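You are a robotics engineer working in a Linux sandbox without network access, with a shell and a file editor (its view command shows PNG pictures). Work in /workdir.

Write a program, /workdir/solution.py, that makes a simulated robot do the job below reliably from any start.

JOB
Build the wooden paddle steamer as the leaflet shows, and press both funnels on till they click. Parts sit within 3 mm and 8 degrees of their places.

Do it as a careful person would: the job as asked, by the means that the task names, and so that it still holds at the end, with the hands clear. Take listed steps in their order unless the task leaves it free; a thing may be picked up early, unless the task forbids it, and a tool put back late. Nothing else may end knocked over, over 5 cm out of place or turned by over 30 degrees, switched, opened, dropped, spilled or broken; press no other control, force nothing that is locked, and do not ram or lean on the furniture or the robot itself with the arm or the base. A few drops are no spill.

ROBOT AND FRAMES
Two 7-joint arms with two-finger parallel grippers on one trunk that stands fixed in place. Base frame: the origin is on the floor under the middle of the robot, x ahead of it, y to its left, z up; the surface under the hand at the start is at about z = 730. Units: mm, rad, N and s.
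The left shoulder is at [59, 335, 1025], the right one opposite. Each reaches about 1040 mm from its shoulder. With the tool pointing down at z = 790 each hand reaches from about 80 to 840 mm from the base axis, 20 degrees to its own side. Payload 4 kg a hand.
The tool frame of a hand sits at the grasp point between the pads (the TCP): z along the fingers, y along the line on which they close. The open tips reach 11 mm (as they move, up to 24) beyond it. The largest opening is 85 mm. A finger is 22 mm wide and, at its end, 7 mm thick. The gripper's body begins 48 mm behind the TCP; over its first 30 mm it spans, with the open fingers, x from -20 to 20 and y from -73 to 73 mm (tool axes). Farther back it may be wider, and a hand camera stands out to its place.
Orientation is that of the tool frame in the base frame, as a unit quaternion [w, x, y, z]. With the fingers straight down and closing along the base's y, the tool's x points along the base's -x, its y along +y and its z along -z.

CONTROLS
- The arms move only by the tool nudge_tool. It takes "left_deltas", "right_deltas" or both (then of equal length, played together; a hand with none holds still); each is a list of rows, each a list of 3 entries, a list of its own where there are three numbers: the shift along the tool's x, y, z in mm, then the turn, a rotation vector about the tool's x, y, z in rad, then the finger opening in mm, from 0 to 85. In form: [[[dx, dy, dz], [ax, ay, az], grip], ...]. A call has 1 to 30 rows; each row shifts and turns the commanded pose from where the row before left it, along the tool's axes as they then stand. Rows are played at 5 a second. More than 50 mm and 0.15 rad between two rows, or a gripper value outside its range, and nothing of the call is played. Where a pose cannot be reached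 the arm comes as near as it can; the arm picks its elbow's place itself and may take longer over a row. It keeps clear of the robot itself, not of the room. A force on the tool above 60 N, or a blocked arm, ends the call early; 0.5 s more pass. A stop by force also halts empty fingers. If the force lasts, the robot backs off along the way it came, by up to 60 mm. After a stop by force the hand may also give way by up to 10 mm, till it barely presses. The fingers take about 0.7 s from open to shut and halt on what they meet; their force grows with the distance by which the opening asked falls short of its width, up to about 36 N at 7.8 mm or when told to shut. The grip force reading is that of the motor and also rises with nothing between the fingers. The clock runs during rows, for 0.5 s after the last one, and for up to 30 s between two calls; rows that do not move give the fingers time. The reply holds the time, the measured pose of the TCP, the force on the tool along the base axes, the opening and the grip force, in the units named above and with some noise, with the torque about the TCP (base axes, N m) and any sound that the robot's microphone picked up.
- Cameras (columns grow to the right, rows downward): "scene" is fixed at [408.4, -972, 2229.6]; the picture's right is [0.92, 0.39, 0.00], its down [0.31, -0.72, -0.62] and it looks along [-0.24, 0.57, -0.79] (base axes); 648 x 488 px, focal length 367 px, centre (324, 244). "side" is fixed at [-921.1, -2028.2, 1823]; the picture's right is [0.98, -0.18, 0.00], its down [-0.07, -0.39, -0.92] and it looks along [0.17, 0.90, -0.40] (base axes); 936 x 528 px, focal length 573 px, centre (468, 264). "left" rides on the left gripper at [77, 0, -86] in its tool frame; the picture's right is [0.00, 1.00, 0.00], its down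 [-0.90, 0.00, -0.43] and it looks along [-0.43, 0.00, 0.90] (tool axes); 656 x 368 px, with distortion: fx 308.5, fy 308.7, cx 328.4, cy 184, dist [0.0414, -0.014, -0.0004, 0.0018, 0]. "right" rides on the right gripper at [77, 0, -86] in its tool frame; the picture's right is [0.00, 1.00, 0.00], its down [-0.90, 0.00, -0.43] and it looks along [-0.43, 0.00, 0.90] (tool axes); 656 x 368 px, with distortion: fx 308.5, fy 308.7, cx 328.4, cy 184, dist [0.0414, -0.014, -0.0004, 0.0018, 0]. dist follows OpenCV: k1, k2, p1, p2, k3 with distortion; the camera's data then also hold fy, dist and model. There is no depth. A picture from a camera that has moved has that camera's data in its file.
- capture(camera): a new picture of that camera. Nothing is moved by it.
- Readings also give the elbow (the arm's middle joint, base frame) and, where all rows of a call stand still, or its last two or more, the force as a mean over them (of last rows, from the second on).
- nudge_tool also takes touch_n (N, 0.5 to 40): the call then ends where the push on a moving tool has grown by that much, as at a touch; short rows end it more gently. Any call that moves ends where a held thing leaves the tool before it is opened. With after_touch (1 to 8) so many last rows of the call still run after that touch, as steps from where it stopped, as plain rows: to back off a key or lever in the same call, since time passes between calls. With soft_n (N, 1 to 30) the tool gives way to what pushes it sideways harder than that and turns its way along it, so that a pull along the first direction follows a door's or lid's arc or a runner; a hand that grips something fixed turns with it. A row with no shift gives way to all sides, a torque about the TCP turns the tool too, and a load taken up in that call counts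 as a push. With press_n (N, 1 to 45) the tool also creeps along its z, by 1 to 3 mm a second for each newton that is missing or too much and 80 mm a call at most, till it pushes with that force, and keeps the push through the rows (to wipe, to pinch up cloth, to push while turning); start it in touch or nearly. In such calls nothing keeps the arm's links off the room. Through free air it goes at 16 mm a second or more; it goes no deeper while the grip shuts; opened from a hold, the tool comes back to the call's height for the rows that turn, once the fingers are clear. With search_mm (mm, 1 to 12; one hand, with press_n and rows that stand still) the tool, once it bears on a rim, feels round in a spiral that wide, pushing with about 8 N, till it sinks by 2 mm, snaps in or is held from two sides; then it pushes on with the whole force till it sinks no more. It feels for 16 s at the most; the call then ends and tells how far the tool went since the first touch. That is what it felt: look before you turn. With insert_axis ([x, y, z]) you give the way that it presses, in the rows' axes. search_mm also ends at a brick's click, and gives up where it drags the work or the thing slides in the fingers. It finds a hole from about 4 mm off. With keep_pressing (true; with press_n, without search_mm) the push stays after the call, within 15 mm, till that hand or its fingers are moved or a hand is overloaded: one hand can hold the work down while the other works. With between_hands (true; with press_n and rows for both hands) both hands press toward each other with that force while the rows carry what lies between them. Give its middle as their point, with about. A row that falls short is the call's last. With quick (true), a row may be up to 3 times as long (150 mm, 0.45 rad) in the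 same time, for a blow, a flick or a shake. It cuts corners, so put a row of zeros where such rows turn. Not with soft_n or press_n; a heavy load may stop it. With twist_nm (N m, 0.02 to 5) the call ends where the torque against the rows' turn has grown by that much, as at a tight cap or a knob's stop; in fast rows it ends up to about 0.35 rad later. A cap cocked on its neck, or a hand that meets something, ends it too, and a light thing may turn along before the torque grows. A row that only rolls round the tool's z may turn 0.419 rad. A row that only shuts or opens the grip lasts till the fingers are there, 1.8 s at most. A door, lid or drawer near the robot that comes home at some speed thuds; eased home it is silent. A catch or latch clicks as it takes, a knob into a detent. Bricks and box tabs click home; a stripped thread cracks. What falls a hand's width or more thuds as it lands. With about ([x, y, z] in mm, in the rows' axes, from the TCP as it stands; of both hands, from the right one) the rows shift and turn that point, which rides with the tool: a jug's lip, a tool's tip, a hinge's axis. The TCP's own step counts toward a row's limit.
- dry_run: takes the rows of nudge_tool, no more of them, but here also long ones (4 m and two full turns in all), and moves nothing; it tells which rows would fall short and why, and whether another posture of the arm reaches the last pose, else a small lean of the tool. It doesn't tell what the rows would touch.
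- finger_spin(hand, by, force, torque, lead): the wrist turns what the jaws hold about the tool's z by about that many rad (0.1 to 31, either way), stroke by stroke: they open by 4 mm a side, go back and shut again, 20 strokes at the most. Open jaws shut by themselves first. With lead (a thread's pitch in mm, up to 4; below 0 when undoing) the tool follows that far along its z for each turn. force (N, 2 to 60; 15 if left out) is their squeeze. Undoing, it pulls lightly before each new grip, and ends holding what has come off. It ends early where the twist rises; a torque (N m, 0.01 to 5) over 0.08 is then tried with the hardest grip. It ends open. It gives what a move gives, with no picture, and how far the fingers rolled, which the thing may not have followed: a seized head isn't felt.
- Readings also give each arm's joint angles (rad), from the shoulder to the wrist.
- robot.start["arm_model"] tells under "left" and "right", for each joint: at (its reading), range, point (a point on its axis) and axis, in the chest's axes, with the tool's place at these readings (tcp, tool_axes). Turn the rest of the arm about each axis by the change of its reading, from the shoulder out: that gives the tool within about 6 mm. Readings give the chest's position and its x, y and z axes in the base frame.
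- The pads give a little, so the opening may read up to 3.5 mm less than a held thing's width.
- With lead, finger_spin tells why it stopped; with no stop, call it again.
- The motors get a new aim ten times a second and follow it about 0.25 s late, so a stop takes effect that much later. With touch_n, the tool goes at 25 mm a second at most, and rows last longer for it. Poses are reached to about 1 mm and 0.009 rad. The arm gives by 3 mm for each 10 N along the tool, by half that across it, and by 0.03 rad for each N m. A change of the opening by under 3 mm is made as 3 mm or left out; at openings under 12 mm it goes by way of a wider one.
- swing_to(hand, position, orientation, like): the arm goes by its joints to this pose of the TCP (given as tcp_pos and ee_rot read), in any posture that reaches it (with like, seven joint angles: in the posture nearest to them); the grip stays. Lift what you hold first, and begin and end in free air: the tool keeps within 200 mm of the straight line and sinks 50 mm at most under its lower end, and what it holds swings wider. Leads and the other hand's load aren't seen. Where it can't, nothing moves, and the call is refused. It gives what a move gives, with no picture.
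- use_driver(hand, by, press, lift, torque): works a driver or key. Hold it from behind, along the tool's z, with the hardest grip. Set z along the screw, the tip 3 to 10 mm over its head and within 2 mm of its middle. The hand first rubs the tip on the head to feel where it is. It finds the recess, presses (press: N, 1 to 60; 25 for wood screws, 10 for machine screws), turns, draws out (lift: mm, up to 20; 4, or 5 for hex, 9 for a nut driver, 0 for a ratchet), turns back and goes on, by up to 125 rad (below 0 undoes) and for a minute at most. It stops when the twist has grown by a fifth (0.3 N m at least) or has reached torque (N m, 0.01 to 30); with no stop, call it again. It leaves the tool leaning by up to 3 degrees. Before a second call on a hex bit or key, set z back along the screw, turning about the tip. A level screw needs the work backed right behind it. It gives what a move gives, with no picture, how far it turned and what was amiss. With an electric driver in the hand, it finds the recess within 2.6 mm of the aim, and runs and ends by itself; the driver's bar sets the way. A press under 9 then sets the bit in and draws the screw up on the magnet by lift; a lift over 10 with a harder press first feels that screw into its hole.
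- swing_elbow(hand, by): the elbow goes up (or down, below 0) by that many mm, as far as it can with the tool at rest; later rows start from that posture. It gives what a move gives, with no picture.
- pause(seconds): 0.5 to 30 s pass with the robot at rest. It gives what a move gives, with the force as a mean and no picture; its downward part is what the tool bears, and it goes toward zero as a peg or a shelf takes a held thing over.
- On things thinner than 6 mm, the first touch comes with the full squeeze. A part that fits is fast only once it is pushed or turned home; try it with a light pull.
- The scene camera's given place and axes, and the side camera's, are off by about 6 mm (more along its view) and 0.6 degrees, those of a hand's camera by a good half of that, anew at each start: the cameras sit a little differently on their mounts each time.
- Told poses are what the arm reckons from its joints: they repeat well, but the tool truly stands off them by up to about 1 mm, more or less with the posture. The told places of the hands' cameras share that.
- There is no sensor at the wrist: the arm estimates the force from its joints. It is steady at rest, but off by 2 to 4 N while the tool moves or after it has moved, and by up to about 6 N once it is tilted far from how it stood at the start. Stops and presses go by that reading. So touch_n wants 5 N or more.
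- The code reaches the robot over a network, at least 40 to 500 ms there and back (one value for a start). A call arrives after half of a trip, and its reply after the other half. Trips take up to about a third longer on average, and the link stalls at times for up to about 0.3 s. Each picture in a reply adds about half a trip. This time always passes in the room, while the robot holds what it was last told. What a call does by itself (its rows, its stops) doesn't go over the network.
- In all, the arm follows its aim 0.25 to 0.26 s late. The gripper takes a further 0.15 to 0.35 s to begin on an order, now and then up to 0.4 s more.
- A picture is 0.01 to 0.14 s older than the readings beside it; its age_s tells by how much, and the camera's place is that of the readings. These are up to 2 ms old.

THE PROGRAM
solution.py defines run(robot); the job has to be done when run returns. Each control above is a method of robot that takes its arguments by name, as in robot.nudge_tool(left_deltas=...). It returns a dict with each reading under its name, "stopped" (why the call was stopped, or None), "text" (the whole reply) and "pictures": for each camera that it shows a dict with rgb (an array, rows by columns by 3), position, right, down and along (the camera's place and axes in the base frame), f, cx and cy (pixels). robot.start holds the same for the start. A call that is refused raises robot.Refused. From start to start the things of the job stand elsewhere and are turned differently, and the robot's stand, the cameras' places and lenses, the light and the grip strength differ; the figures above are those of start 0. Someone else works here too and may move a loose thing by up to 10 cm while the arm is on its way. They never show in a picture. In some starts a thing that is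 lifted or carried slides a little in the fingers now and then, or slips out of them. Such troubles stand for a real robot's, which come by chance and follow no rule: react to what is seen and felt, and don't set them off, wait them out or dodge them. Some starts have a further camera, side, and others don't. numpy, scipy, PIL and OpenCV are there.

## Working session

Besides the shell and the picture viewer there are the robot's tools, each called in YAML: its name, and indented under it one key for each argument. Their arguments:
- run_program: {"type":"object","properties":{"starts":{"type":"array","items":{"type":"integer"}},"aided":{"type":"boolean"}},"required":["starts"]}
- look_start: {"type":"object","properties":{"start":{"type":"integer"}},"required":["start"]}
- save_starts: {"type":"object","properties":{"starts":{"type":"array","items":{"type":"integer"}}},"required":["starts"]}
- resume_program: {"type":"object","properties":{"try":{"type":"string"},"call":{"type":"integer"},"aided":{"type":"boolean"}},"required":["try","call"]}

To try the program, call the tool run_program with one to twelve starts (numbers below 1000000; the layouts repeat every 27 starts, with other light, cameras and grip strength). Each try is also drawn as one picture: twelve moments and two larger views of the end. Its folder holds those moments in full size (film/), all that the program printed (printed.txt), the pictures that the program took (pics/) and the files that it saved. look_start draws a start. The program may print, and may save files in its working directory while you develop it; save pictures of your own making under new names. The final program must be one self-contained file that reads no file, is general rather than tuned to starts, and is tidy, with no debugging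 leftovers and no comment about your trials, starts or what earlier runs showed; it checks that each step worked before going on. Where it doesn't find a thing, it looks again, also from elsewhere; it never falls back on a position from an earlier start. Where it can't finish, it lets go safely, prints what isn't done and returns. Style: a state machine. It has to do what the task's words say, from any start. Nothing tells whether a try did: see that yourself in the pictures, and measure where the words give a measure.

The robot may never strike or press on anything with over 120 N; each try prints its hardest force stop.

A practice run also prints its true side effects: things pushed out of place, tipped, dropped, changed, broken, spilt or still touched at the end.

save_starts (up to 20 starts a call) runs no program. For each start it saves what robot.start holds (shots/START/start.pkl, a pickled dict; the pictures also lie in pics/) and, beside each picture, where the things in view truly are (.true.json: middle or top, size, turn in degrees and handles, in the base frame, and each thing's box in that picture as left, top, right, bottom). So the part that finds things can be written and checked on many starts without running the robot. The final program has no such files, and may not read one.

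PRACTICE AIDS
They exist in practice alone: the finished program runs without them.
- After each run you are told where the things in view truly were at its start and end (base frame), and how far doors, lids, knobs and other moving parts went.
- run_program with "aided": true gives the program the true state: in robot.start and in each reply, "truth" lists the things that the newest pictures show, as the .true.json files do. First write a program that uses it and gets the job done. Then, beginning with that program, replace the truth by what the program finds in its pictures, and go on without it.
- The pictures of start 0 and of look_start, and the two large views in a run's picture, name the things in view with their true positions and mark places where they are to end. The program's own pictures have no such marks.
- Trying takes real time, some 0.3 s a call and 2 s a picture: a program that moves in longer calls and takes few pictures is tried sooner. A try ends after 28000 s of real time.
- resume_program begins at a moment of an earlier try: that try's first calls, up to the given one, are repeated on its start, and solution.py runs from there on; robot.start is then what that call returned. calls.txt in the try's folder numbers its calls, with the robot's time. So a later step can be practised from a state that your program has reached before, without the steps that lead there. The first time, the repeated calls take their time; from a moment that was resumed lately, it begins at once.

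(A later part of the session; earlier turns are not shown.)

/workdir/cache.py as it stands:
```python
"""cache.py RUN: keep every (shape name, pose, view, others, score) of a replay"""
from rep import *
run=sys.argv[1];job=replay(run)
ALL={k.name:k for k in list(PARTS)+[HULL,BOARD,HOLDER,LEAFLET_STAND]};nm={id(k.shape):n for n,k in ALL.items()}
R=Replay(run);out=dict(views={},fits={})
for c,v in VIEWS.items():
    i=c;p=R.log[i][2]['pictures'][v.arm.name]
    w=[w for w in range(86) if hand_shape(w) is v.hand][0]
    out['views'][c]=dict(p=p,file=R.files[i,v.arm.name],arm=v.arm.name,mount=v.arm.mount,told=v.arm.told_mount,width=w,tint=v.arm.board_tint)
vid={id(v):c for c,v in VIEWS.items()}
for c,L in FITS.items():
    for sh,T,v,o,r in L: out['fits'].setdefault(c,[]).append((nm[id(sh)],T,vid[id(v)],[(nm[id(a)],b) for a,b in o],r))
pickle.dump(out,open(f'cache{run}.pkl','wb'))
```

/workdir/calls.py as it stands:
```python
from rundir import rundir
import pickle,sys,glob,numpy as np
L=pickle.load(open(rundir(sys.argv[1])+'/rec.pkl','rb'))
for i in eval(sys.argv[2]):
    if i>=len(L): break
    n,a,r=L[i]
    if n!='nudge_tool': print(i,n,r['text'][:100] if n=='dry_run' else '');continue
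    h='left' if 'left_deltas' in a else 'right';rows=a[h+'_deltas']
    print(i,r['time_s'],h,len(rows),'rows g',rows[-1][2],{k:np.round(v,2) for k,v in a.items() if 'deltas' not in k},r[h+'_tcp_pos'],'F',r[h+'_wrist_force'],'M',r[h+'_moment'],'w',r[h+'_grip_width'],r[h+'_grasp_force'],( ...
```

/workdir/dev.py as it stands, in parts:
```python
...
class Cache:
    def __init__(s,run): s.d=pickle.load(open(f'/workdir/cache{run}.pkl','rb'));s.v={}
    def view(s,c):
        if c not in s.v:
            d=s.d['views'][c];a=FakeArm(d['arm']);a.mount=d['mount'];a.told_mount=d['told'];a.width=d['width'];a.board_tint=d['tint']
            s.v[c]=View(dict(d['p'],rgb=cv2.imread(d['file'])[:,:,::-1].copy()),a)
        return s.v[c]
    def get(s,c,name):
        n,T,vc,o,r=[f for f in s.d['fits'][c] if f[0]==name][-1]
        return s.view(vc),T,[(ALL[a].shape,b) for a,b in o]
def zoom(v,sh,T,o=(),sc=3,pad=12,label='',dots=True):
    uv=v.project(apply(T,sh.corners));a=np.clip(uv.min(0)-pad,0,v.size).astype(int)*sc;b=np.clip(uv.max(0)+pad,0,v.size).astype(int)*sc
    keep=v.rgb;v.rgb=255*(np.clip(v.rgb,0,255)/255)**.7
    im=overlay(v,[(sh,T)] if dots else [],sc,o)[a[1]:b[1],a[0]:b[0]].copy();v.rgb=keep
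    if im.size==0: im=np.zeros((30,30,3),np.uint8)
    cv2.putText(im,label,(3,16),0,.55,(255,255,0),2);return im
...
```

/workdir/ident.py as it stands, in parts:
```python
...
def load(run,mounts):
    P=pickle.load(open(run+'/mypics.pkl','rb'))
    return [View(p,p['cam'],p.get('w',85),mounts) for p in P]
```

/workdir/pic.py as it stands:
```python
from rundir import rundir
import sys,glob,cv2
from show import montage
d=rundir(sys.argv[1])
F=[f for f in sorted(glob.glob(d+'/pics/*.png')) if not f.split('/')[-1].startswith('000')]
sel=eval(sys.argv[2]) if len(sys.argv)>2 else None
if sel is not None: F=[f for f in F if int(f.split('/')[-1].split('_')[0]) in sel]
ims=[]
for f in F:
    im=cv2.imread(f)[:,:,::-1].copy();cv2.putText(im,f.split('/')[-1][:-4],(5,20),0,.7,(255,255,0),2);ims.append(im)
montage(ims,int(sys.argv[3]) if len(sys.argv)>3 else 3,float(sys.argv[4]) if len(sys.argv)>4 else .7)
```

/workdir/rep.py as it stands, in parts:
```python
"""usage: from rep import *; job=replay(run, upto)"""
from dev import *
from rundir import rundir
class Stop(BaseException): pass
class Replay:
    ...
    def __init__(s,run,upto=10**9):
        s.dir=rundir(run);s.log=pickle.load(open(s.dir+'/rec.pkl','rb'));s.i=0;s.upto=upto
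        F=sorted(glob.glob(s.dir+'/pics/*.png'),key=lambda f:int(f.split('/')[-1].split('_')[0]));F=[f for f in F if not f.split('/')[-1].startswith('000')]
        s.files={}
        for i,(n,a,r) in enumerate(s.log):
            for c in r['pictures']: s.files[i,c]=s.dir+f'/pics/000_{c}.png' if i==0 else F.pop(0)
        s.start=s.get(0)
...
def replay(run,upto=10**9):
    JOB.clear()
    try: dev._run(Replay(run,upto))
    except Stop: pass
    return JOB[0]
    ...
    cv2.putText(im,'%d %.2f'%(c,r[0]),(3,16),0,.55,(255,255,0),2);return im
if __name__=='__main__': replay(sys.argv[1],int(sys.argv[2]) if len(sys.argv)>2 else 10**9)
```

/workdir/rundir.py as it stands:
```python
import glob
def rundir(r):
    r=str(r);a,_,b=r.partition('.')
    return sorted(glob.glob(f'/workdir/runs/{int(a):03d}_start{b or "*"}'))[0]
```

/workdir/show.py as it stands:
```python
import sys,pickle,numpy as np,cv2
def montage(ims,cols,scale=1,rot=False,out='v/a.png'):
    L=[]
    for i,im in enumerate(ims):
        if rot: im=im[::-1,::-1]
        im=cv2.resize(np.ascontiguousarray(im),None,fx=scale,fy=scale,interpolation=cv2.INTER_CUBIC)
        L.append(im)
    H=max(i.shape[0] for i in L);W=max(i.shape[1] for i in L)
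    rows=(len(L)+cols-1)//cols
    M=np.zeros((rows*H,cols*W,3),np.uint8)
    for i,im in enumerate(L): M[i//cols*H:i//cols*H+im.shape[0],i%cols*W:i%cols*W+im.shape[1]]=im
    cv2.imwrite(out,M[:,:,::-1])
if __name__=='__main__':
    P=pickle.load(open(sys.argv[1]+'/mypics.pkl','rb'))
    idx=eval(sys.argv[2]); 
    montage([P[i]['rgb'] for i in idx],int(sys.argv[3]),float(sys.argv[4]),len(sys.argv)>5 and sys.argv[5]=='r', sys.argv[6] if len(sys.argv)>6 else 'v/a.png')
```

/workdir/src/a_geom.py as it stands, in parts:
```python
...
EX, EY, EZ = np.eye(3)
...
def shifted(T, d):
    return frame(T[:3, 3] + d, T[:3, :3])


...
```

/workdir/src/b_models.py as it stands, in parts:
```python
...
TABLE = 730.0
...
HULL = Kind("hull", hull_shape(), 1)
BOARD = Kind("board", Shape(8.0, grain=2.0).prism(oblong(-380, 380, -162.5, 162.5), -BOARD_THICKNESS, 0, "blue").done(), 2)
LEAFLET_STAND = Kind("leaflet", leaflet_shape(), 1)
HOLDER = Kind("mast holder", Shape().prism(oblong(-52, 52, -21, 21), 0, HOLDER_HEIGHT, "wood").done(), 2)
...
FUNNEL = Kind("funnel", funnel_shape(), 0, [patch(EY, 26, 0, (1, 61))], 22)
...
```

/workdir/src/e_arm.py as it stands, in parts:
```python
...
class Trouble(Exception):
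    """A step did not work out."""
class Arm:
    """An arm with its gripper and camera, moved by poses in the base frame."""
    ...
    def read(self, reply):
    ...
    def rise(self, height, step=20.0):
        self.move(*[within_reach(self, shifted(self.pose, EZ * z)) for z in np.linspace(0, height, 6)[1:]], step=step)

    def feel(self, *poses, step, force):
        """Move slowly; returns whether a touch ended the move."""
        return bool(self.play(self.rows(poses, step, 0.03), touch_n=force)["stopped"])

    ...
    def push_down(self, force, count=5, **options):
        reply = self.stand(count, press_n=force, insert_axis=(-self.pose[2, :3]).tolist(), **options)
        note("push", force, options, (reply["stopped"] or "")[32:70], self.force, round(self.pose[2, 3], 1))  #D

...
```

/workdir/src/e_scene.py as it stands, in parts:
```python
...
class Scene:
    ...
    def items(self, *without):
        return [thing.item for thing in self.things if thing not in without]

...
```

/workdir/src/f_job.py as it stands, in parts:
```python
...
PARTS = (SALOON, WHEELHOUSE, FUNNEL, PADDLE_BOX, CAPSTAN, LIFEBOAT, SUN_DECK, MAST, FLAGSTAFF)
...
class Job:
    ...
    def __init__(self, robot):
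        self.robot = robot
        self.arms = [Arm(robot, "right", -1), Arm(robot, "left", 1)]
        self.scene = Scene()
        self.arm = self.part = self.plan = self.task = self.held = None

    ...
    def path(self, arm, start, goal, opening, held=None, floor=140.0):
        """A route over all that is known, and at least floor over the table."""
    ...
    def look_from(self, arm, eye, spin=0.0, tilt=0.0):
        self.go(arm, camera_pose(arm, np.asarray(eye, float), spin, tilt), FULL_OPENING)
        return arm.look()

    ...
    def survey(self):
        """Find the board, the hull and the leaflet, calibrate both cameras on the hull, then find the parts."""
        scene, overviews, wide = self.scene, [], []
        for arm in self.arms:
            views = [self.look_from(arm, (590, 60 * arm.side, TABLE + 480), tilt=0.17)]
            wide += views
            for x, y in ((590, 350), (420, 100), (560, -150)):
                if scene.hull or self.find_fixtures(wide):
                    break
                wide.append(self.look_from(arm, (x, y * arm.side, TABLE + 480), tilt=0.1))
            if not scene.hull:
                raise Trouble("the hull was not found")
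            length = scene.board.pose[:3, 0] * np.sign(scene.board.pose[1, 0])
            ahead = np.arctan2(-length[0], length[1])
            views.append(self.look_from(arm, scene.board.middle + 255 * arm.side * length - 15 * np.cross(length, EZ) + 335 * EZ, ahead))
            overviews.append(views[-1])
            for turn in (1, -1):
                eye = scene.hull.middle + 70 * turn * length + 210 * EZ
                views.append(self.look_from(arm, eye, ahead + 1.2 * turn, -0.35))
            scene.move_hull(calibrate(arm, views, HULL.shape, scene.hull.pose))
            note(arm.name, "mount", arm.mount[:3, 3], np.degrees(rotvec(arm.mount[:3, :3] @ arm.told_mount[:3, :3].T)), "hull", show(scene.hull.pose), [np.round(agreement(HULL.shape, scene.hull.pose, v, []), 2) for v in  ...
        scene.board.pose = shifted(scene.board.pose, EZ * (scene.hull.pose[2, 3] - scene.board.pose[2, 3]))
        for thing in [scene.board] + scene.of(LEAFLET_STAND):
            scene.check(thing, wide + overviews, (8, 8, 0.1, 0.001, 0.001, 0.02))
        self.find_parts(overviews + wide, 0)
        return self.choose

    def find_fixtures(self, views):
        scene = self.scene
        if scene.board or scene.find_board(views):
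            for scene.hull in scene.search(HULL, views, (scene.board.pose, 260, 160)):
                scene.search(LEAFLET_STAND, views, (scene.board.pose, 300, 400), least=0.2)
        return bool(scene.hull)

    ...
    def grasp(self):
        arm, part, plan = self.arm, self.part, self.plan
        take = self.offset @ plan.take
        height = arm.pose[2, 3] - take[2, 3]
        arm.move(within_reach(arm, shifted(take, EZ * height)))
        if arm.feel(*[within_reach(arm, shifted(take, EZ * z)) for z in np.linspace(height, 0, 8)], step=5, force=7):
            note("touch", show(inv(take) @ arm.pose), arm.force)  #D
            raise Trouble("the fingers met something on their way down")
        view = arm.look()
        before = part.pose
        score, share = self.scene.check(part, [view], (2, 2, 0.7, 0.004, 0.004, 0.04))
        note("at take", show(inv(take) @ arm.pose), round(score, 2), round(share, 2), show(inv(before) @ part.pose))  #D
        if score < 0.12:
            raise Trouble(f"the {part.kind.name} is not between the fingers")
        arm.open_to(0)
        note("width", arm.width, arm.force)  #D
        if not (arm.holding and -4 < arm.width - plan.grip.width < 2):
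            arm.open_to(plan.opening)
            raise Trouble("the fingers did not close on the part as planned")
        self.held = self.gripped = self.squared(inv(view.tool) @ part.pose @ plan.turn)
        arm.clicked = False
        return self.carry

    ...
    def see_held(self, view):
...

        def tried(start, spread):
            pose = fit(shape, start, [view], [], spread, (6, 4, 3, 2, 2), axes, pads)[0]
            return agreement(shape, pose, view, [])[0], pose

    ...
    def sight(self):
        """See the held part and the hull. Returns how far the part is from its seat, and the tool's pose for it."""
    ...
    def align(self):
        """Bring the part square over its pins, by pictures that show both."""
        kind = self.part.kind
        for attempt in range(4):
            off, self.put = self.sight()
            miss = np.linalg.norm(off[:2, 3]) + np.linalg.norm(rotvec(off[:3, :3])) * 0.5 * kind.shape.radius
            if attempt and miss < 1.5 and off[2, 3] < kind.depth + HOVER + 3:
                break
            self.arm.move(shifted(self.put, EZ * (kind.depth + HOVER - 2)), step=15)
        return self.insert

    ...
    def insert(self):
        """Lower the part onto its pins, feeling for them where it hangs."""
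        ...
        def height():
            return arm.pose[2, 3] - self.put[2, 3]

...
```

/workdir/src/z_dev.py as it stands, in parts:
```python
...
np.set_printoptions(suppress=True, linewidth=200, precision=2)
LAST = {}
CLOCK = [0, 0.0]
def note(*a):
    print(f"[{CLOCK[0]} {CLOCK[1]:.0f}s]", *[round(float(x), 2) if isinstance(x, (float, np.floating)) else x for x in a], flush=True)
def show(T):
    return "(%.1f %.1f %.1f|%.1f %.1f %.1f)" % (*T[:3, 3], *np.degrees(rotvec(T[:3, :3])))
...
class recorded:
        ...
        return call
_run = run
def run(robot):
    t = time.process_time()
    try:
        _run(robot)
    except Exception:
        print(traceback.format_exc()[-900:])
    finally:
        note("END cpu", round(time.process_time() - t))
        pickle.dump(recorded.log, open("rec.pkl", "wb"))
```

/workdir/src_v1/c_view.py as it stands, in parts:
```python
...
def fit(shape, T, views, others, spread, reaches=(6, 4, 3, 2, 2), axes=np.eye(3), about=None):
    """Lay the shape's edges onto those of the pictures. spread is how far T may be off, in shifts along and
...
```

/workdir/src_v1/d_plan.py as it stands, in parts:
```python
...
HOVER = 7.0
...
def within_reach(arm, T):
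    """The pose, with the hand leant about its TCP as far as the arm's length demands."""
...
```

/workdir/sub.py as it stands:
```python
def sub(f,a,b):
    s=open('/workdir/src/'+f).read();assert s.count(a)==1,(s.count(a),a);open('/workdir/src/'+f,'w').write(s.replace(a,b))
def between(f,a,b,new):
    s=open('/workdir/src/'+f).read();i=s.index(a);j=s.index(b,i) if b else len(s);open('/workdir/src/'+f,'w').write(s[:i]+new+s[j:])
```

run_program:
  starts: [1,2,3,4]

```text
start 1: the program ran to its end; ended at 150 s after 74 calls; force stops 0; side effects: ps deck is still touched; picture: runs/013_start1/film.png
truly, at the start (base frame, mm): steamer hull middle [608.0, -31.0, 796.0], turned -93.0 degrees; saloon block middle [752.0, -156.0, 754.0], turned -90.0 degrees; sun deck middle [763.0, 78.0, 744.0], turned -95.0 degrees; wheelhouse middle [750.0, -304.0, 755.0], turned -81.0 degrees; paddle box middle [581.0, 250.0, 758.0], turned -85.0 degrees; paddle box middle [549.0, -314.0, 758.0], turned -103.0 degrees; lifeboat middle [641.0, 242.0, 748.0], turned -99.0 degrees; capstan middle [610.0, -302.0, 749.0], turned -93.0 degrees; mast middle [713.0, 287.0, 806.0], turned -93.0 degrees; flagstaff middle [702.0, 231.0, 785.0], turned -3.0 degrees; steamer funnel middle [781.0, 226.0, 770.0], turned -93.0 degrees; steamer funnel middle [675.0, -300.0, 770.0], turned -93.0 degrees; mast holder middle [712.0, 259.0, 750.0], turned -93.0 degrees; steamer project board middle [663.0, -34.0, 734.0], turned -93.0 degrees
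truly, at the end (base frame, mm): steamer hull middle [608.0, -31.0, 796.0], turned -93.0 degrees; saloon block middle [608.0, -34.0, 806.0], turned -93.0 degrees; sun deck middle [608.0, -35.0, 826.0], turned -93.0 degrees; wheelhouse middle [750.0, -304.0, 755.0], turned -81.0 degrees; paddle box middle [581.0, 250.0, 758.0], turned -85.0 degrees; paddle box middle [549.0, -314.0, 758.0], turned -103.0 degrees; lifeboat middle [641.0, 242.0, 748.0], turned -99.0 degrees; capstan middle [610.0, -302.0, 749.0], turned -93.0 degrees; mast middle [713.0, 287.0, 806.0], turned -93.0 degrees; flagstaff middle [702.0, 231.0, 785.0], turned -3.0 degrees; steamer funnel middle [781.0, 226.0, 770.0], turned -93.0 degrees; steamer funnel middle [675.0, -300.0, 770.0], turned -93.0 degrees; steamer project board middle [663.0, -34.0, 734.0], turned -93.0 degrees; mast holder middle [712.0, 259.0, 750.0], turned -93.0 degrees; paddle steamer leaflet middle [947.0, -28.0, 863.0], turned -93.0 degrees
87 0.82 0.82 0.47 0.44]
[33 55s] search funnel [0.74 0.73 0.72 0.72 0.71 0.61]
[33 55s] search paddle box [0.74 0.7  0.7  0.66 0.62 0.59]
[33 55s] search capstan [0.91 0.88 0.7  0.52 0.22 0.19]
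[33 55s] search lifeboat [0.74 0.58 0.52 0.18 0.15 0.15]
[33 55s] search sun deck [0.64 0.61 0.61 0.54 0.4  0.4 ]
[33 55s] search mast holder [0.68 0.65 0.57 0.34 0.29 0.29]
[33 55s] search mast [0.58 0.56 0.48 0.3  0.22 0.12]
[33 55s] search flagstaff [0.51 0.32 0.26 0.21 0.21 0.2 ]
[33 55s] == saloon block right 0.5 w 50 pitch 8 [ 1.78  0.   23.89] 66 60
[40 94s] close look 0.94 1.0 (0.7 -0.2 -0.0|-0.0 -0.0 0.0)
[43 99s] at take (-1.4 -0.6 -0.1|0.4 -0.2 -0.2) 0.9 0.81 (0.2 -0.1 -0.1|-0.0 -0.1 0.0)
[44 101s] width 49.9 [-0.9 -0.2  1.3]
[47 105s] held 0.94 (-0.1 -0.1 0.6|-0.0 -0.0 0.0) 0.94 (-0.1 -0.1 0.7|-0.0 0.2 0.0)
[47 105s]    hull [0.76 0.06] (0.5 -0.2 -0.3|-0.0 0.0 0.1) off (-1.4 -0.0 86.2|-0.1 0.0 -0.2)
[49 107s] held 0.95 (-0.1 -0.1 0.5|-0.0 -0.1 0.0) 0.95 (-0.1 -0.1 0.7|-0.0 0.1 0.0)
[49 107s]    hull [0.7 0.1] (-0.1 0.6 0.0|-0.0 0.0 0.0) off (-0.1 -0.1 66.4|0.2 0.2 -0.2)
[50 113s] insert False [ 0.36 -0.28  0.01] [-1.1 -1.8  2.5]
[51 114s] push 12 {}  [-3.3 -2.8 10.4] 814.4
[51 114s] left [ 0.36 -0.18 -0.09]
[52 114s] held 0.83 (0.0 -0.1 0.7|0.0 -0.2 -0.0) 0.84 (0.3 -0.1 0.7|-0.0 -0.3 -0.0)
[52 114s]    hull [0.78 0.2 ] (0.2 -0.2 -0.1|0.0 -0.0 0.0) off (0.2 0.1 -0.2|-0.0 -0.2 -0.1)
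[55 118s] verify [0.99 0.94] (0.3 0.2 -0.3|0.0 -0.3 -0.1)
[55 118s] == sun deck left 3.6 w 56 pitch 24 [-4.72  0.   24.18] 72 66
[62 131s] close look 0.92 0.88 (0.1 -0.5 -0.3|0.0 0.1 0.1)
[65 135s] at take (-0.2 0.5 -0.7|-0.1 -0.2 -0.0) 0.9 0.77 (0.1 0.3 -0.2|0.0 0.0 -0.0)
[66 137s] width 56.2 [-1.9  2.6 -0.3]
[69 142s] held 0.76 (0.0 0.2 0.2|0.0 0.1 -0.0) 0.8 (0.3 0.2 0.4|-0.0 -0.0 -0.0)
[69 142s]    hull [0.65 0.09] (-0.2 0.4 -0.3|0.0 0.0 -0.2) off (-0.4 -0.0 57.0|-0.1 -0.1 0.2)
[71 143s] held 0.75 (0.0 0.2 0.3|0.0 0.1 -0.0) 0.75 (-0.4 0.1 0.4|-0.0 0.5 -0.0)
[71 143s]    hull [0.72 0.1 ] (-0.1 -0.7 0.3|-0.0 -0.0 0.0) off (0.0 0.1 37.0|-0.1 -0.0 0.1)
[72 148s] insert False [ 0.18 -0.25 -0.12] [-0.9  2.4  4.9]
[73 150s] push 12 {}  [-3.1  3.9 11.9] 843.8
[73 150s] left [ 0.28 -0.25 -0.22]
[74 150s] held 0.26 (0.1 0.1 0.5|0.0 -0.1 -0.0) 0.42 (3.5 0.2 -8.3|-0.1 2.7 0.1)
[74 150s]    hull [0.81 0.1 ] (0.1 0.3 -0.1|0.0 0.0 -0.0) off (1.0 0.1 9.3|0.0 -2.7 -0.4)
[74 150s] TROUBLE insert the sun deck does not go onto its pins (608.3 -30.0 843.8|110.8 -116.9 23.4)
[74 150s] END cpu 39

start 2: the program ran to its end; ended at 25 s after 15 calls; force stops 0; side effects: none; picture: runs/013_start2/film.png
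truly, at the start (base frame, mm): steamer hull middle [607.0, 81.0, 796.0], turned -82.0 degrees; saloon block middle [772.0, -15.0, 754.0], turned -79.0 degrees; sun deck middle [739.0, 218.0, 744.0], turned -84.0 degrees; wheelhouse middle [797.0, -160.0, 755.0], turned -70.0 degrees; paddle box middle [529.0, 353.0, 758.0], turned -74.0 degrees; paddle box middle [601.0, -207.0, 758.0], turned -92.0 degrees; lifeboat middle [589.0, 356.0, 748.0], turned -88.0 degrees; capstan middle [659.0, -184.0, 749.0], turned -82.0 degrees; mast middle [651.0, 414.0, 806.0], turned -82.0 degrees; flagstaff middle [651.0, 357.0, 785.0], turned 8.0 degrees; steamer funnel middle [729.0, 366.0, 770.0], turned -82.0 degrees; steamer funnel middle [722.0, -170.0, 770.0], turned -82.0 degrees; mast holder middle [655.0, 386.0, 750.0], turned -82.0 degrees
truly, at the end (base frame, mm): steamer hull middle [607.0, 81.0, 796.0], turned -82.0 degrees; saloon block middle [772.0, -15.0, 754.0], turned -79.0 degrees; sun deck middle [739.0, 218.0, 744.0], turned -84.0 degrees; wheelhouse middle [797.0, -160.0, 755.0], turned -70.0 degrees; paddle box middle [529.0, 353.0, 758.0], turned -74.0 degrees; paddle box middle [601.0, -207.0, 758.0], turned -92.0 degrees; lifeboat middle [589.0, 356.0, 748.0], turned -88.0 degrees; capstan middle [659.0, -184.0, 749.0], turned -82.0 degrees; mast middle [651.0, 414.0, 806.0], turned -82.0 degrees; flagstaff middle [651.0, 357.0, 785.0], turned 8.0 degrees; steamer funnel middle [729.0, 366.0, 770.0], turned -82.0 degrees; steamer funnel middle [722.0, -170.0, 770.0], turned -82.0 degrees; steamer project board middle [661.0, 89.0, 734.0], turned -82.0 degrees; mast holder middle [655.0, 386.0, 750.0], turned -82.0 degrees
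[6 16s] board [664.  75.] [322. 717.] 8
[9 19s] board [666.  74.] [325. 718.] 8
[12 21s] board [666.  74.] [325. 718.] 8
Traceback (most recent call last):
  File "solution.py", line 1559, in run
    state = state()
  File "solution.py", line 1283, in survey
    raise Trouble("the hull was not found")
<run_path>.Trouble: the hull was not found

During handling of the above exception, another exception occurred:

Traceback (most recent call last):
  File "solution.py", line 1599, in run
    _run(robot)
    ~~~~^^^^^^^
  File "solution.py", line 1561, in run
    note("TROUBLE", state.__name__, trouble, show(job.arm.pose))  #D
                                                  ^^^^^^^^^^^^
AttributeError: 'NoneType' object has no attribute 'pose'

[15 24s] END cpu 1

start 3: the program ran to its end; ended at 162 s after 72 calls; force stops 0; side effects: ps deck is still touched; picture: runs/013_start3/film.png
truly, at the start (base frame, mm): steamer hull middle [616.0, -26.0, 796.0], turned -93.0 degrees; saloon block middle [761.0, -151.0, 754.0], turned -90.0 degrees; sun deck middle [771.0, 84.0, 744.0], turned -95.0 degrees; wheelhouse middle [759.0, -298.0, 755.0], turned -81.0 degrees; paddle box middle [589.0, 255.0, 758.0], turned -85.0 degrees; paddle box middle [558.0, -309.0, 758.0], turned -103.0 degrees; lifeboat middle [649.0, 248.0, 748.0], turned -99.0 degrees; capstan middle [618.0, -297.0, 749.0], turned -93.0 degrees; mast middle [721.0, 292.0, 806.0], turned -93.0 degrees; flagstaff middle [710.0, 237.0, 785.0], turned -3.0 degrees; steamer funnel middle [788.0, 231.0, 770.0], turned -93.0 degrees; steamer funnel middle [684.0, -295.0, 770.0], turned -93.0 degrees; steamer project board middle [671.0, -29.0, 734.0], turned -93.0 degrees;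 mast holder middle [720.0, 264.0, 750.0], turned -93.0 degrees
truly, at the end (base frame, mm): steamer hull middle [616.0, -26.0, 796.0], turned -93.0 degrees; saloon block middle [616.0, -29.0, 806.0], turned -92.0 degrees; sun deck middle [616.0, -29.0, 826.0], turned -93.0 degrees; wheelhouse middle [759.0, -298.0, 755.0], turned -81.0 degrees; paddle box middle [589.0, 255.0, 758.0], turned -85.0 degrees; paddle box middle [558.0, -309.0, 758.0], turned -103.0 degrees; lifeboat middle [649.0, 248.0, 748.0], turned -99.0 degrees; mast middle [721.0, 292.0, 806.0], turned -93.0 degrees; steamer funnel middle [788.0, 231.0, 770.0], turned -93.0 degrees; steamer funnel middle [684.0, -295.0, 770.0], turned -93.0 degrees; steamer project board middle [671.0, -29.0, 734.0], turned -93.0 degrees; paddle steamer leaflet middle [947.0, -48.0, 863.0], turned -93.0 degrees; mast holder middle [720.0, 264.0, 750.0], turned -93.0 degrees
0.66 0.39 0.38]
[33 63s] search funnel [0.72 0.71 0.71 0.67 0.59 0.43]
[33 63s] search paddle box [0.61 0.61 0.57 0.51 0.32 0.3 ]
[33 63s] search capstan [0.97 0.91 0.59 0.51 0.21 0.19]
[33 63s] search lifeboat [0.78 0.66 0.63 0.21 0.2  0.19]
[33 63s] search sun deck [0.72 0.69 0.65 0.64 0.56 0.56]
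[33 63s] search mast holder [0.8  0.68 0.68 0.32 0.29 0.28]
[33 63s] search mast [0.68 0.63 0.53 0.36 0.32 0.12]
[33 63s] search flagstaff [0.56 0.48 0.47 0.45 0.34 0.33]
[33 63s] == saloon block right 0.7 w 50 pitch 16 [ 3.52  0.   24.79] 66 60
[40 105s] close look 0.93 0.96 (-0.5 0.8 -0.3|0.0 -0.0 0.1)
[43 111s] at take (0.4 -0.2 -0.5|0.2 0.2 0.0) 0.94 0.76 (-0.4 -0.3 -0.5|0.0 -0.1 0.0)
[44 114s] width 50.1 [-0.4 -0.6  0.5]
[47 118s] held 0.98 (-0.1 -0.1 0.1|0.0 0.0 -0.1) 0.97 (-0.1 -0.1 0.2|0.0 0.1 -0.0)
[47 118s]    hull [0.44 0.05] (1.3 -0.8 -0.8|-0.0 -0.0 0.1) off (-1.1 0.6 87.3|0.2 -0.1 -0.3)
[49 120s] held 0.98 (0.0 -0.1 -0.1|0.0 -0.1 -0.1) 0.98 (0.1 -0.1 -0.1|0.0 -0.1 -0.1)
[49 120s]    hull [0.48 0.08] (0.0 0.1 -0.7|0.0 -0.0 -0.0) off (-0.1 0.0 68.1|0.2 -0.3 -0.2)
[50 127s] insert False [0.32 0.86 0.26] [-1.4 -0.6  2.8]
[51 128s] push 12 {}  [-2.  -1.3 10.8] 815.0
[51 128s] left [0.32 0.76 0.06]
[52 128s] held 0.82 (-0.0 -0.1 0.2|0.0 -0.5 -0.1) 0.83 (-0.2 -0.1 0.6|0.0 -0.1 -0.1)
[52 128s]    hull [0.69 0.2 ] (-0.3 0.1 -0.5|-0.0 -0.0 0.0) off (-0.2 0.1 0.1|-0.0 -0.2 0.2)
[55 134s] verify [0.99 0.94] (0.0 0.1 -0.1|0.1 -0.2 0.2)
[55 134s] == sun deck right 5.2 w 56 pitch 40 [ 7.46  0.   23.88] 72 66
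[60 140s] close look 0.91 0.82 (-1.5 0.4 -0.5|-0.0 -0.1 0.2)
[63 145s] at take (-0.7 -0.5 0.5|0.3 0.0 -0.3) 0.92 0.74 (-0.5 0.1 -0.7|-0.0 -0.1 0.0)
[64 148s] width 56.0 [ 1.6 -0.3  0. ]
[67 152s] held 0.82 (-0.3 -0.1 0.4|-0.2 0.0 0.2) 0.83 (-0.3 -0.1 0.6|-0.2 -0.0 0.3)
[67 152s]    hull [0.75 0.12] (-0.6 0.0 0.2|-0.0 0.0 -0.1) off (0.8 -0.2 57.5|-0.1 0.2 -0.8)
[69 154s] held 0.81 (-0.2 -0.1 0.5|-0.2 -0.1 0.2) 0.82 (-0.4 -0.1 0.7|-0.2 0.1 0.2)
[69 154s]    hull [0.72 0.19] (0.3 0.2 -0.2|0.0 0.0 0.0) off (-0.8 0.2 36.8|-0.0 -0.0 0.1)
[70 160s] insert False [-0.24 -0.03 -0.27] [0.3 1.2 5.4]
[71 162s] push 12 {}  [-1.   0.  11.5] 846.5
[71 162s] left [-0.24 -0.03 -0.27]
[72 162s] held 0.32 (-0.7 -0.1 0.5|-0.1 -0.1 0.2) 0.42 (7.7 0.4 -9.6|-0.2 2.6 0.2)
[72 162s]    hull [0.64 0.18] (-0.2 -0.1 -0.2|0.0 0.0 0.0) off (-0.5 0.2 13.3|0.2 2.8 0.1)
[72 162s] TROUBLE insert the sun deck does not go onto its pins (615.2 -36.5 846.5|-105.9 -101.9 -39.2)
[72 162s] END cpu 40

start 4: the program ran to its end; ended at 164 s after 79 calls; force stops 0; side effects: ps deck is still touched; picture: runs/013_start4/film.png
truly, at the start (base frame, mm): steamer hull middle [618.0, 35.0, 796.0], turned -86.0 degrees; saloon block middle [776.0, -72.0, 754.0], turned -83.0 degrees; sun deck middle [759.0, 163.0, 744.0], turned -88.0 degrees; wheelhouse middle [791.0, -218.0, 755.0], turned -74.0 degrees; paddle box middle [558.0, 312.0, 758.0], turned -78.0 degrees; paddle box middle [593.0, -252.0, 758.0], turned -96.0 degrees; lifeboat middle [619.0, 311.0, 748.0], turned -92.0 degrees; capstan middle [652.0, -233.0, 749.0], turned -86.0 degrees; mast middle [685.0, 364.0, 806.0], turned -86.0 degrees; flagstaff middle [681.0, 307.0, 785.0], turned 4.0 degrees; steamer funnel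 middle [759.0, 311.0, 770.0], turned -86.0 degrees; steamer funnel middle [716.0, -223.0, 770.0], turned -86.0 degrees; steamer project board middle [673.0, 39.0, 734.0], turned -86.0 degrees; mast holder middle [687.0, 336.0, 750.0], turned -86.0 degrees
truly, at the end (base frame, mm): steamer hull middle [618.0, 35.0, 796.0], turned -86.0 degrees; saloon block middle [618.0, 32.0, 806.0], turned -86.0 degrees; sun deck middle [618.0, 32.0, 826.0], turned -86.0 degrees; wheelhouse middle [791.0, -218.0, 755.0], turned -74.0 degrees; paddle box middle [558.0, 312.0, 758.0], turned -78.0 degrees; paddle box middle [593.0, -252.0, 758.0], turned -96.0 degrees; lifeboat middle [619.0, 311.0, 748.0], turned -92.0 degrees; capstan middle [652.0, -233.0, 749.0], turned -86.0 degrees; mast middle [685.0, 364.0, 806.0], turned -86.0 degrees; flagstaff middle [681.0, 307.0, 785.0], turned 4.0 degrees; steamer funnel middle [759.0, 311.0, 770.0], turned -86.0 degrees; steamer funnel middle [716.0, -223.0, 770.0], turned -86.0 degrees; steamer project board middle [673.0, 39.0, 734.0], turned -86.0 degrees; mast holder middle [687.0, 336.0, 750.0], turned -86.0 degrees; paddle steamer leaflet middle [956.0, -44.0, 863.0], turned -86.0 degrees
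.8|-0.1 -0.0 0.1)
[42 102s]    hull [0.67 0.14] (0.8 -0.2 0.1|-0.0 -0.0 -0.0) off (-0.9 -0.5 86.7|-0.4 -0.3 -0.0)
[44 103s] held 0.87 (-0.1 -0.0 0.6|-0.1 0.0 0.1) 0.88 (-0.3 -0.0 0.8|-0.1 0.4 0.1)
[44 103s]    hull [0.84 0.18] (0.1 0.3 -0.0|0.0 -0.0 -0.0) off (-0.3 0.2 67.4|0.3 0.2 0.0)
[45 110s] insert False [0.03 0.28 0.45] [-3.2  1.1  5.7]
[46 112s] push 12 {}  [-4.8  2.1 10.2] 830.9
[46 112s] left [0.03 0.18 0.35]
[47 112s] held 0.8 (-0.3 -0.0 0.9|0.0 -0.1 -0.0) 0.84 (-0.3 -0.0 1.4|0.0 -0.2 -0.0)
[47 112s]    hull [0.77 0.25] (-0.2 -0.5 0.3|0.0 -0.0 0.1) off (0.3 0.3 -0.2|0.1 -0.3 -0.1)
[50 116s] verify [0.94 0.79] (0.3 0.1 -0.1|-0.1 -0.0 -0.1)
[50 116s] == sun deck left 1.2 w 56 pitch 16 [-3.2   0.   23.67] 72 66
[55 122s] close look 0.92 0.98 (-1.1 -0.0 0.5|0.0 0.0 -0.1)
[57 127s] touch (1.0 -0.4 -5.3|-0.5 -0.2 -0.1) [ 1.5 -1.3  1.9]
[57 127s] TROUBLE grasp the fingers met something on their way down (759.3 166.0 766.2|120.9 -116.8 16.1)
[62 134s]    review hull 0.67 0.42 (-0.4 0.2 -0.2|-0.0 0.0 -0.1)
[62 134s]    review leaflet 0.6 0.65 (-0.4 -0.2 -0.0|-0.0 -0.0 -0.2)
[62 134s]    review funnel 0.79 1.0 (-0.4 -1.4 -0.0|-0.0 0.0 0.4)
[62 134s]    review mast holder 0.75 0.51 (-0.3 0.2 0.1|-0.0 0.0 -0.2)
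[62 134s]    review mast 0.68 0.98 (0.3 -0.4 -0.0|0.0 0.0 1.5)
[62 134s]    review flagstaff 0.16 0.96 (0.0 0.0 0.0|0.0 0.0 0.0)
[62 134s] search sun deck [0.92 0.57 0.57 0.24 0.18]
[62 134s] search flagstaff [0.33 0.18 0.16 0.13]
[62 134s] == sun deck left 0.9 w 56 pitch 8 [-1.61  0.   22.74] 72 66
[67 142s] close look 0.94 1.0 (-0.4 0.3 -0.2|-0.0 -0.0 -0.0)
[70 148s] at take (-1.8 0.0 0.5|0.2 0.1 0.4) 0.9 0.85 (-0.0 -0.0 -0.2|-0.0 0.0 -0.0)
[71 150s] width 55.9 [ 1.2 -1.2  2.8]
[74 154s] held 0.86 (-0.4 0.0 2.0|0.0 -0.1 -0.2) 0.86 (-0.6 0.0 2.1|0.0 -0.0 -0.2)
[74 154s]    hull [0.85 0.06] (-0.3 0.2 0.1|0.0 -0.0 0.1) off (0.6 0.0 55.9|-0.1 0.5 0.2)
[76 156s] held 0.85 (-0.5 0.0 1.9|0.0 -0.1 -0.2) 0.86 (-0.5 0.0 2.1|0.0 -0.1 -0.2)
[76 156s]    hull [0.68 0.1 ] (-0.1 -0.2 -0.0|0.0 -0.0 -0.0) off (0.4 -0.2 36.8|-0.2 0.0 0.2)
[77 162s] insert False [-0.22  0.17 -0.54] [-0.2  0.2  5. ]
[78 164s] push 12 {}  [-1.6  1.5 11.7] 842.2
[78 164s] left [-0.22  0.17 -0.54]
[79 164s] held 0.24 (-0.3 -0.4 0.6|-0.0 -0.8 0.3) 0.42 (1.5 0.2 -7.0|0.0 -0.9 -0.2)
[79 164s]    hull [0.74 0.15] (-0.2 0.2 -0.1|0.0 -0.0 0.0) off (0.5 -0.2 8.9|0.2 0.8 -0.3)
[79 164s] TROUBLE insert the sun deck does not go onto its pins (617.6 36.7 842.2|127.0 -119.3 9.3)
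[79 164s] END cpu 36
```

```bash
cd /workdir && python - <<'EOF'
import re
for f in ('pic.py','calls.py'):
    s=open(f).read()
    s=s.replace("glob.glob(f'runs/{int(sys.argv[1]):03d}_*')[0]","rundir(sys.argv[1])")
    s="from rundir import rundir\n"+s
    open(f,'w').write(s)
open('rundir.py','w').write('''import glob
def rundir(r):
    r=str(r);a,_,b=r.partition('.')
    return sorted(glob.glob(f'/workdir/runs/{int(a):03d}_start{b or "*"}'))[0]
''')
s=open('rep.py').read()
s=s.replace("glob.glob(f'/workdir/runs/{run:03d}_*')[0]","rundir(run)").replace("from dev import *","from dev import *\nfrom rundir import rundir").replace("replay(int(sys.argv[1])","replay(sys.argv[1]")
open('rep.py','w').write(s)
s=open('cache.py').read().replace("run=int(sys.argv[1])","run=sys.argv[1]");open('cache.py','w').write(s)
EOF
python - <<'EOF'
import glob,cv2,sys
sys.path.insert(0,'/workdir')
from show import montage
ims=[]
for s,k in((1,2),(3,2),(4,2),(2,4)):
    F=[f for f in sorted(glob.glob(f'/workdir/runs/013_start{s}/pics/*.png')) if '/000' not in f][-k:]
    for f in F:
        im=cv2.imread(f)[:,:,::-1].copy();cv2.putText(im,f'{s} '+f.split('/')[-1],(5,20),0,.7,(255,255,0),2);ims.append(im)
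montage(ims,3,1,out='/workdir/v/a.png')
EOF
python calls.py 13.4 "range(55,59)"
```

```text
55 capture 
56 123.3 left 1 rows g 72.0 {} [758.6, 165.2, 806.0] F [0.4, -1.0, -0.6] M [0.09, -0.02, -0.07] w 72.5 0.0  [] 
57 127.4 left 15 rows g 72.0 {'touch_n': np.int64(7)} [759.3, 166.0, 766.2] F [1.5, -1.3, 1.9] M [0.3, 0.3, -0.13] w 72.8 0.5 stopped in row 15 (left hand): the force on the tool changed by as muc [] 
58 128.8 left 3 rows g 72.0 {} [758.9, 166.4, 816.0] F [1.0, -1.6, 0.0] M [0.28, 0.29, -0.04] w 72.5 0.1  [] 
```

View /workdir/v/a.png

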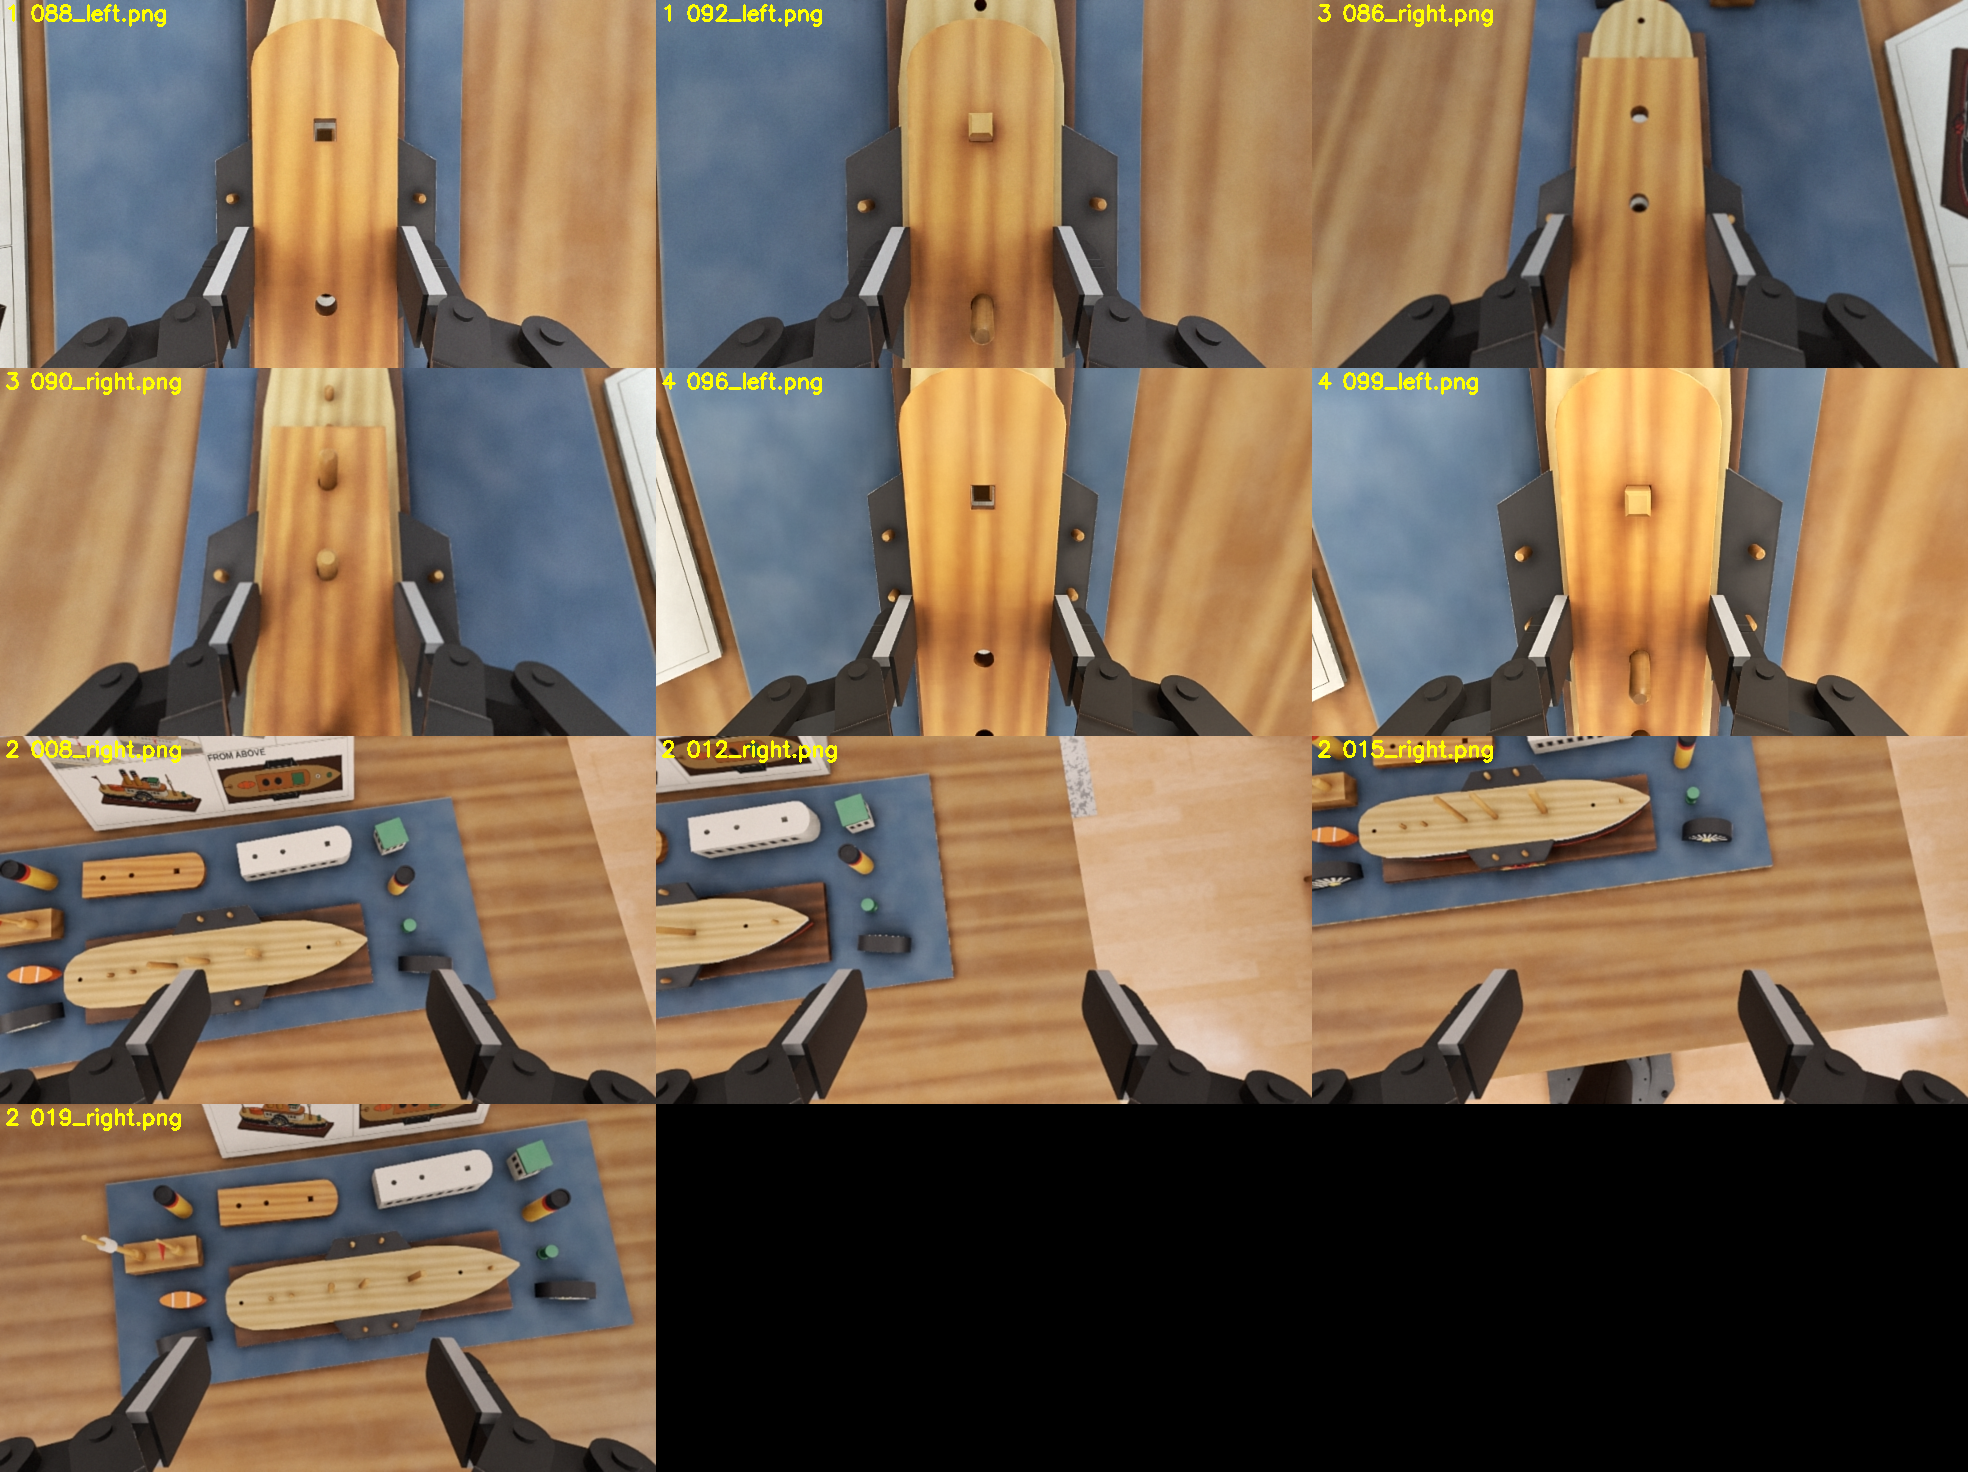

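```bash
cd /workdir && python - <<'EOF'
from sub import *
sub('f_job.py','''            views = [self.look_from(arm, (590, 60 * arm.side, TABLE + 480), tilt=0.17)]
            wide += views
            for x, y in ((590, 350), (420, 100), (560, -150)):
                if scene.hull or self.find_fixtures(wide):
                    break
                wide.append(self.look_from(arm, (x, y * arm.side, TABLE + 480), tilt=0.1))
            if not scene.hull:
                raise Trouble("the hull was not found")
''','''            for x, y in ((590, 20), (560, -150), (590, 250), (420, 50)):
                wide.append(self.look_from(arm, (x, y * arm.side, TABLE + 480), tilt=0.17))
                if scene.hull or self.find_fixtures(wide):
                    break
            else:
                raise Trouble("the hull was not found")
            views = wide[-1:]
''')
sub('f_job.py','''        off, self.put = self.sight()
        if off[2, 3] > 5:
            raise Trouble(f"the {kind.name} does not go onto its pins")
        if kind is FUNNEL and not arm.clicked or off[2, 3] > 2:
            arm.push_down(20)
''','''        if height() > 4 and self.sight()[0][2, 3] > 4:
            self.misses += 1
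            if self.misses > 2:
                raise Trouble(f"the {kind.name} does not go onto its pins")
            arm.rise(max(kind.depth + HOVER + 5 - height(), 8), step=8)
            return self.align
        if kind is FUNNEL and not arm.clicked or height() > 2:
            arm.push_down(20)
''')
sub('f_job.py','''        arm.clicked = False
''','''        arm.clicked, self.misses = False, 0
''')
sub('f_job.py','''        if arm.feel(*[within_reach(arm, shifted(take, EZ * z)) for z in np.linspace(height, 0, 8)], step=5, force=7):
''','''        if (arm.feel(*[within_reach(arm, shifted(take, EZ * z)) for z in np.linspace(height, 0, 8)], step=5, force=9)
                and arm.feel(take, step=3, force=9)):
''')
sub('f_job.py','''        def tried(start, spread):
            pose = fit(shape, start, [view], [], spread, (6, 4, 3, 2, 2), axes, pads)[0]''','''        def tried(start, spread):
            pose = fit(shape, start, [view], [], spread, (4, 3, 2, 2), axes, pads)[0]''')
sub('f_job.py','trouble, show(job.arm.pose))','trouble, job.arm and show(job.arm.pose))')
sub('z_dev.py','''_run = run
''','''KEPT = dict(views={}, fits={})
def keep_fits():
    global agreement
    names = {id(k.shape): k.name for k in list(PARTS) + [HULL, BOARD, HOLDER, LEAFLET_STAND]}
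    ag, lk = agreement, Arm.look
    def agreement(shape, T, view, others):
        r = ag(shape, T, view, others)
        KEPT["fits"].setdefault(CLOCK[0], []).append((names[id(shape)], T, view.number, [(names[id(a)], b) for a, b in others], r))
        return r
    def look(arm):
        v = lk(arm); v.number = CLOCK[0]
        KEPT["views"][v.number] = dict(arm=arm.name, mount=arm.mount, told=arm.told_mount, width=min(round(arm.width), 85), tint=arm.board_tint, pose=arm.pose)
        return v
    Arm.look = look
_run = run
''')
sub('z_dev.py','''    t = time.process_time()
''','''    t = time.process_time()
    keep_fits()
''')
sub('z_dev.py','''        pickle.dump(recorded.log, open("rec.pkl", "wb"))''','''        pickle.dump(recorded.log, open("rec.pkl", "wb"))
        pickle.dump(KEPT, open("kept.pkl", "wb"))''')
# print only a short digest; the full log goes to log.txt
sub('z_dev.py','''    print(f"[{CLOCK[0]} {CLOCK[1]:.0f}s]", *[round(float(x), 2) if isinstance(x, (float, np.floating)) else x for x in a], flush=True)''','''    line = " ".join(map(str, [f"[{CLOCK[0]} {CLOCK[1]:.0f}s]"] + [round(float(x), 2) if isinstance(x, (float, np.floating)) else x for x in a]))
    LOG.append(line)
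    if VERBOSE or str(a[0]).startswith(("TROUBLE", "END")): print(line[:170], flush=True)''')
sub('z_dev.py','LAST = {}\n','LAST, LOG, VERBOSE = {}, [], []\n')
sub('z_dev.py','''        pickle.dump(KEPT,''','''        open("log.txt", "w").write("\\n".join(LOG) + "\\n")
        pickle.dump(KEPT,''')
s=open('dev.py').read()
s=s.replace("from show import montage","from show import montage\nfrom rundir import rundir\nVERBOSE.append(1)")
s=s.replace("""    def __init__(s,run): s.d=pickle.load(open(f'/workdir/cache{run}.pkl','rb'));s.v={}""","""    def __init__(s,run):
        s.v={}
        if run==12: s.d=pickle.load(open(f'/workdir/cache{run}.pkl','rb'));return
        d=rundir(run);s.d=pickle.load(open(d+'/kept.pkl','rb'));s.log=pickle.load(open(d+'/rec.pkl','rb'))
        F=[f for f in sorted(glob.glob(d+'/pics/*.png'),key=lambda f:int(f.split('/')[-1].split('_')[0])) if '/000' not in f]
        for i,(n,a,r) in enumerate(s.log):
            for c,p in r['pictures'].items():
                if i:
                    f=F.pop(0)
                    if i in s.d['views']: s.d['views'][i].update(p=p,file=f)
        first=min([c for c in s.d['fits'] if any(f[0]=='saloon block' for f in s.d['fits'][c])]+[10**6])
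        for c,v in s.d['views'].items():
            later=[w for e,w in s.d['views'].items() if e>first and w['arm']==v['arm']]
            if later: v['mount']=later[0]['mount']""")
open('dev.py','w').write(s)
EOF
python build.py
```

```text
1626 lines
```

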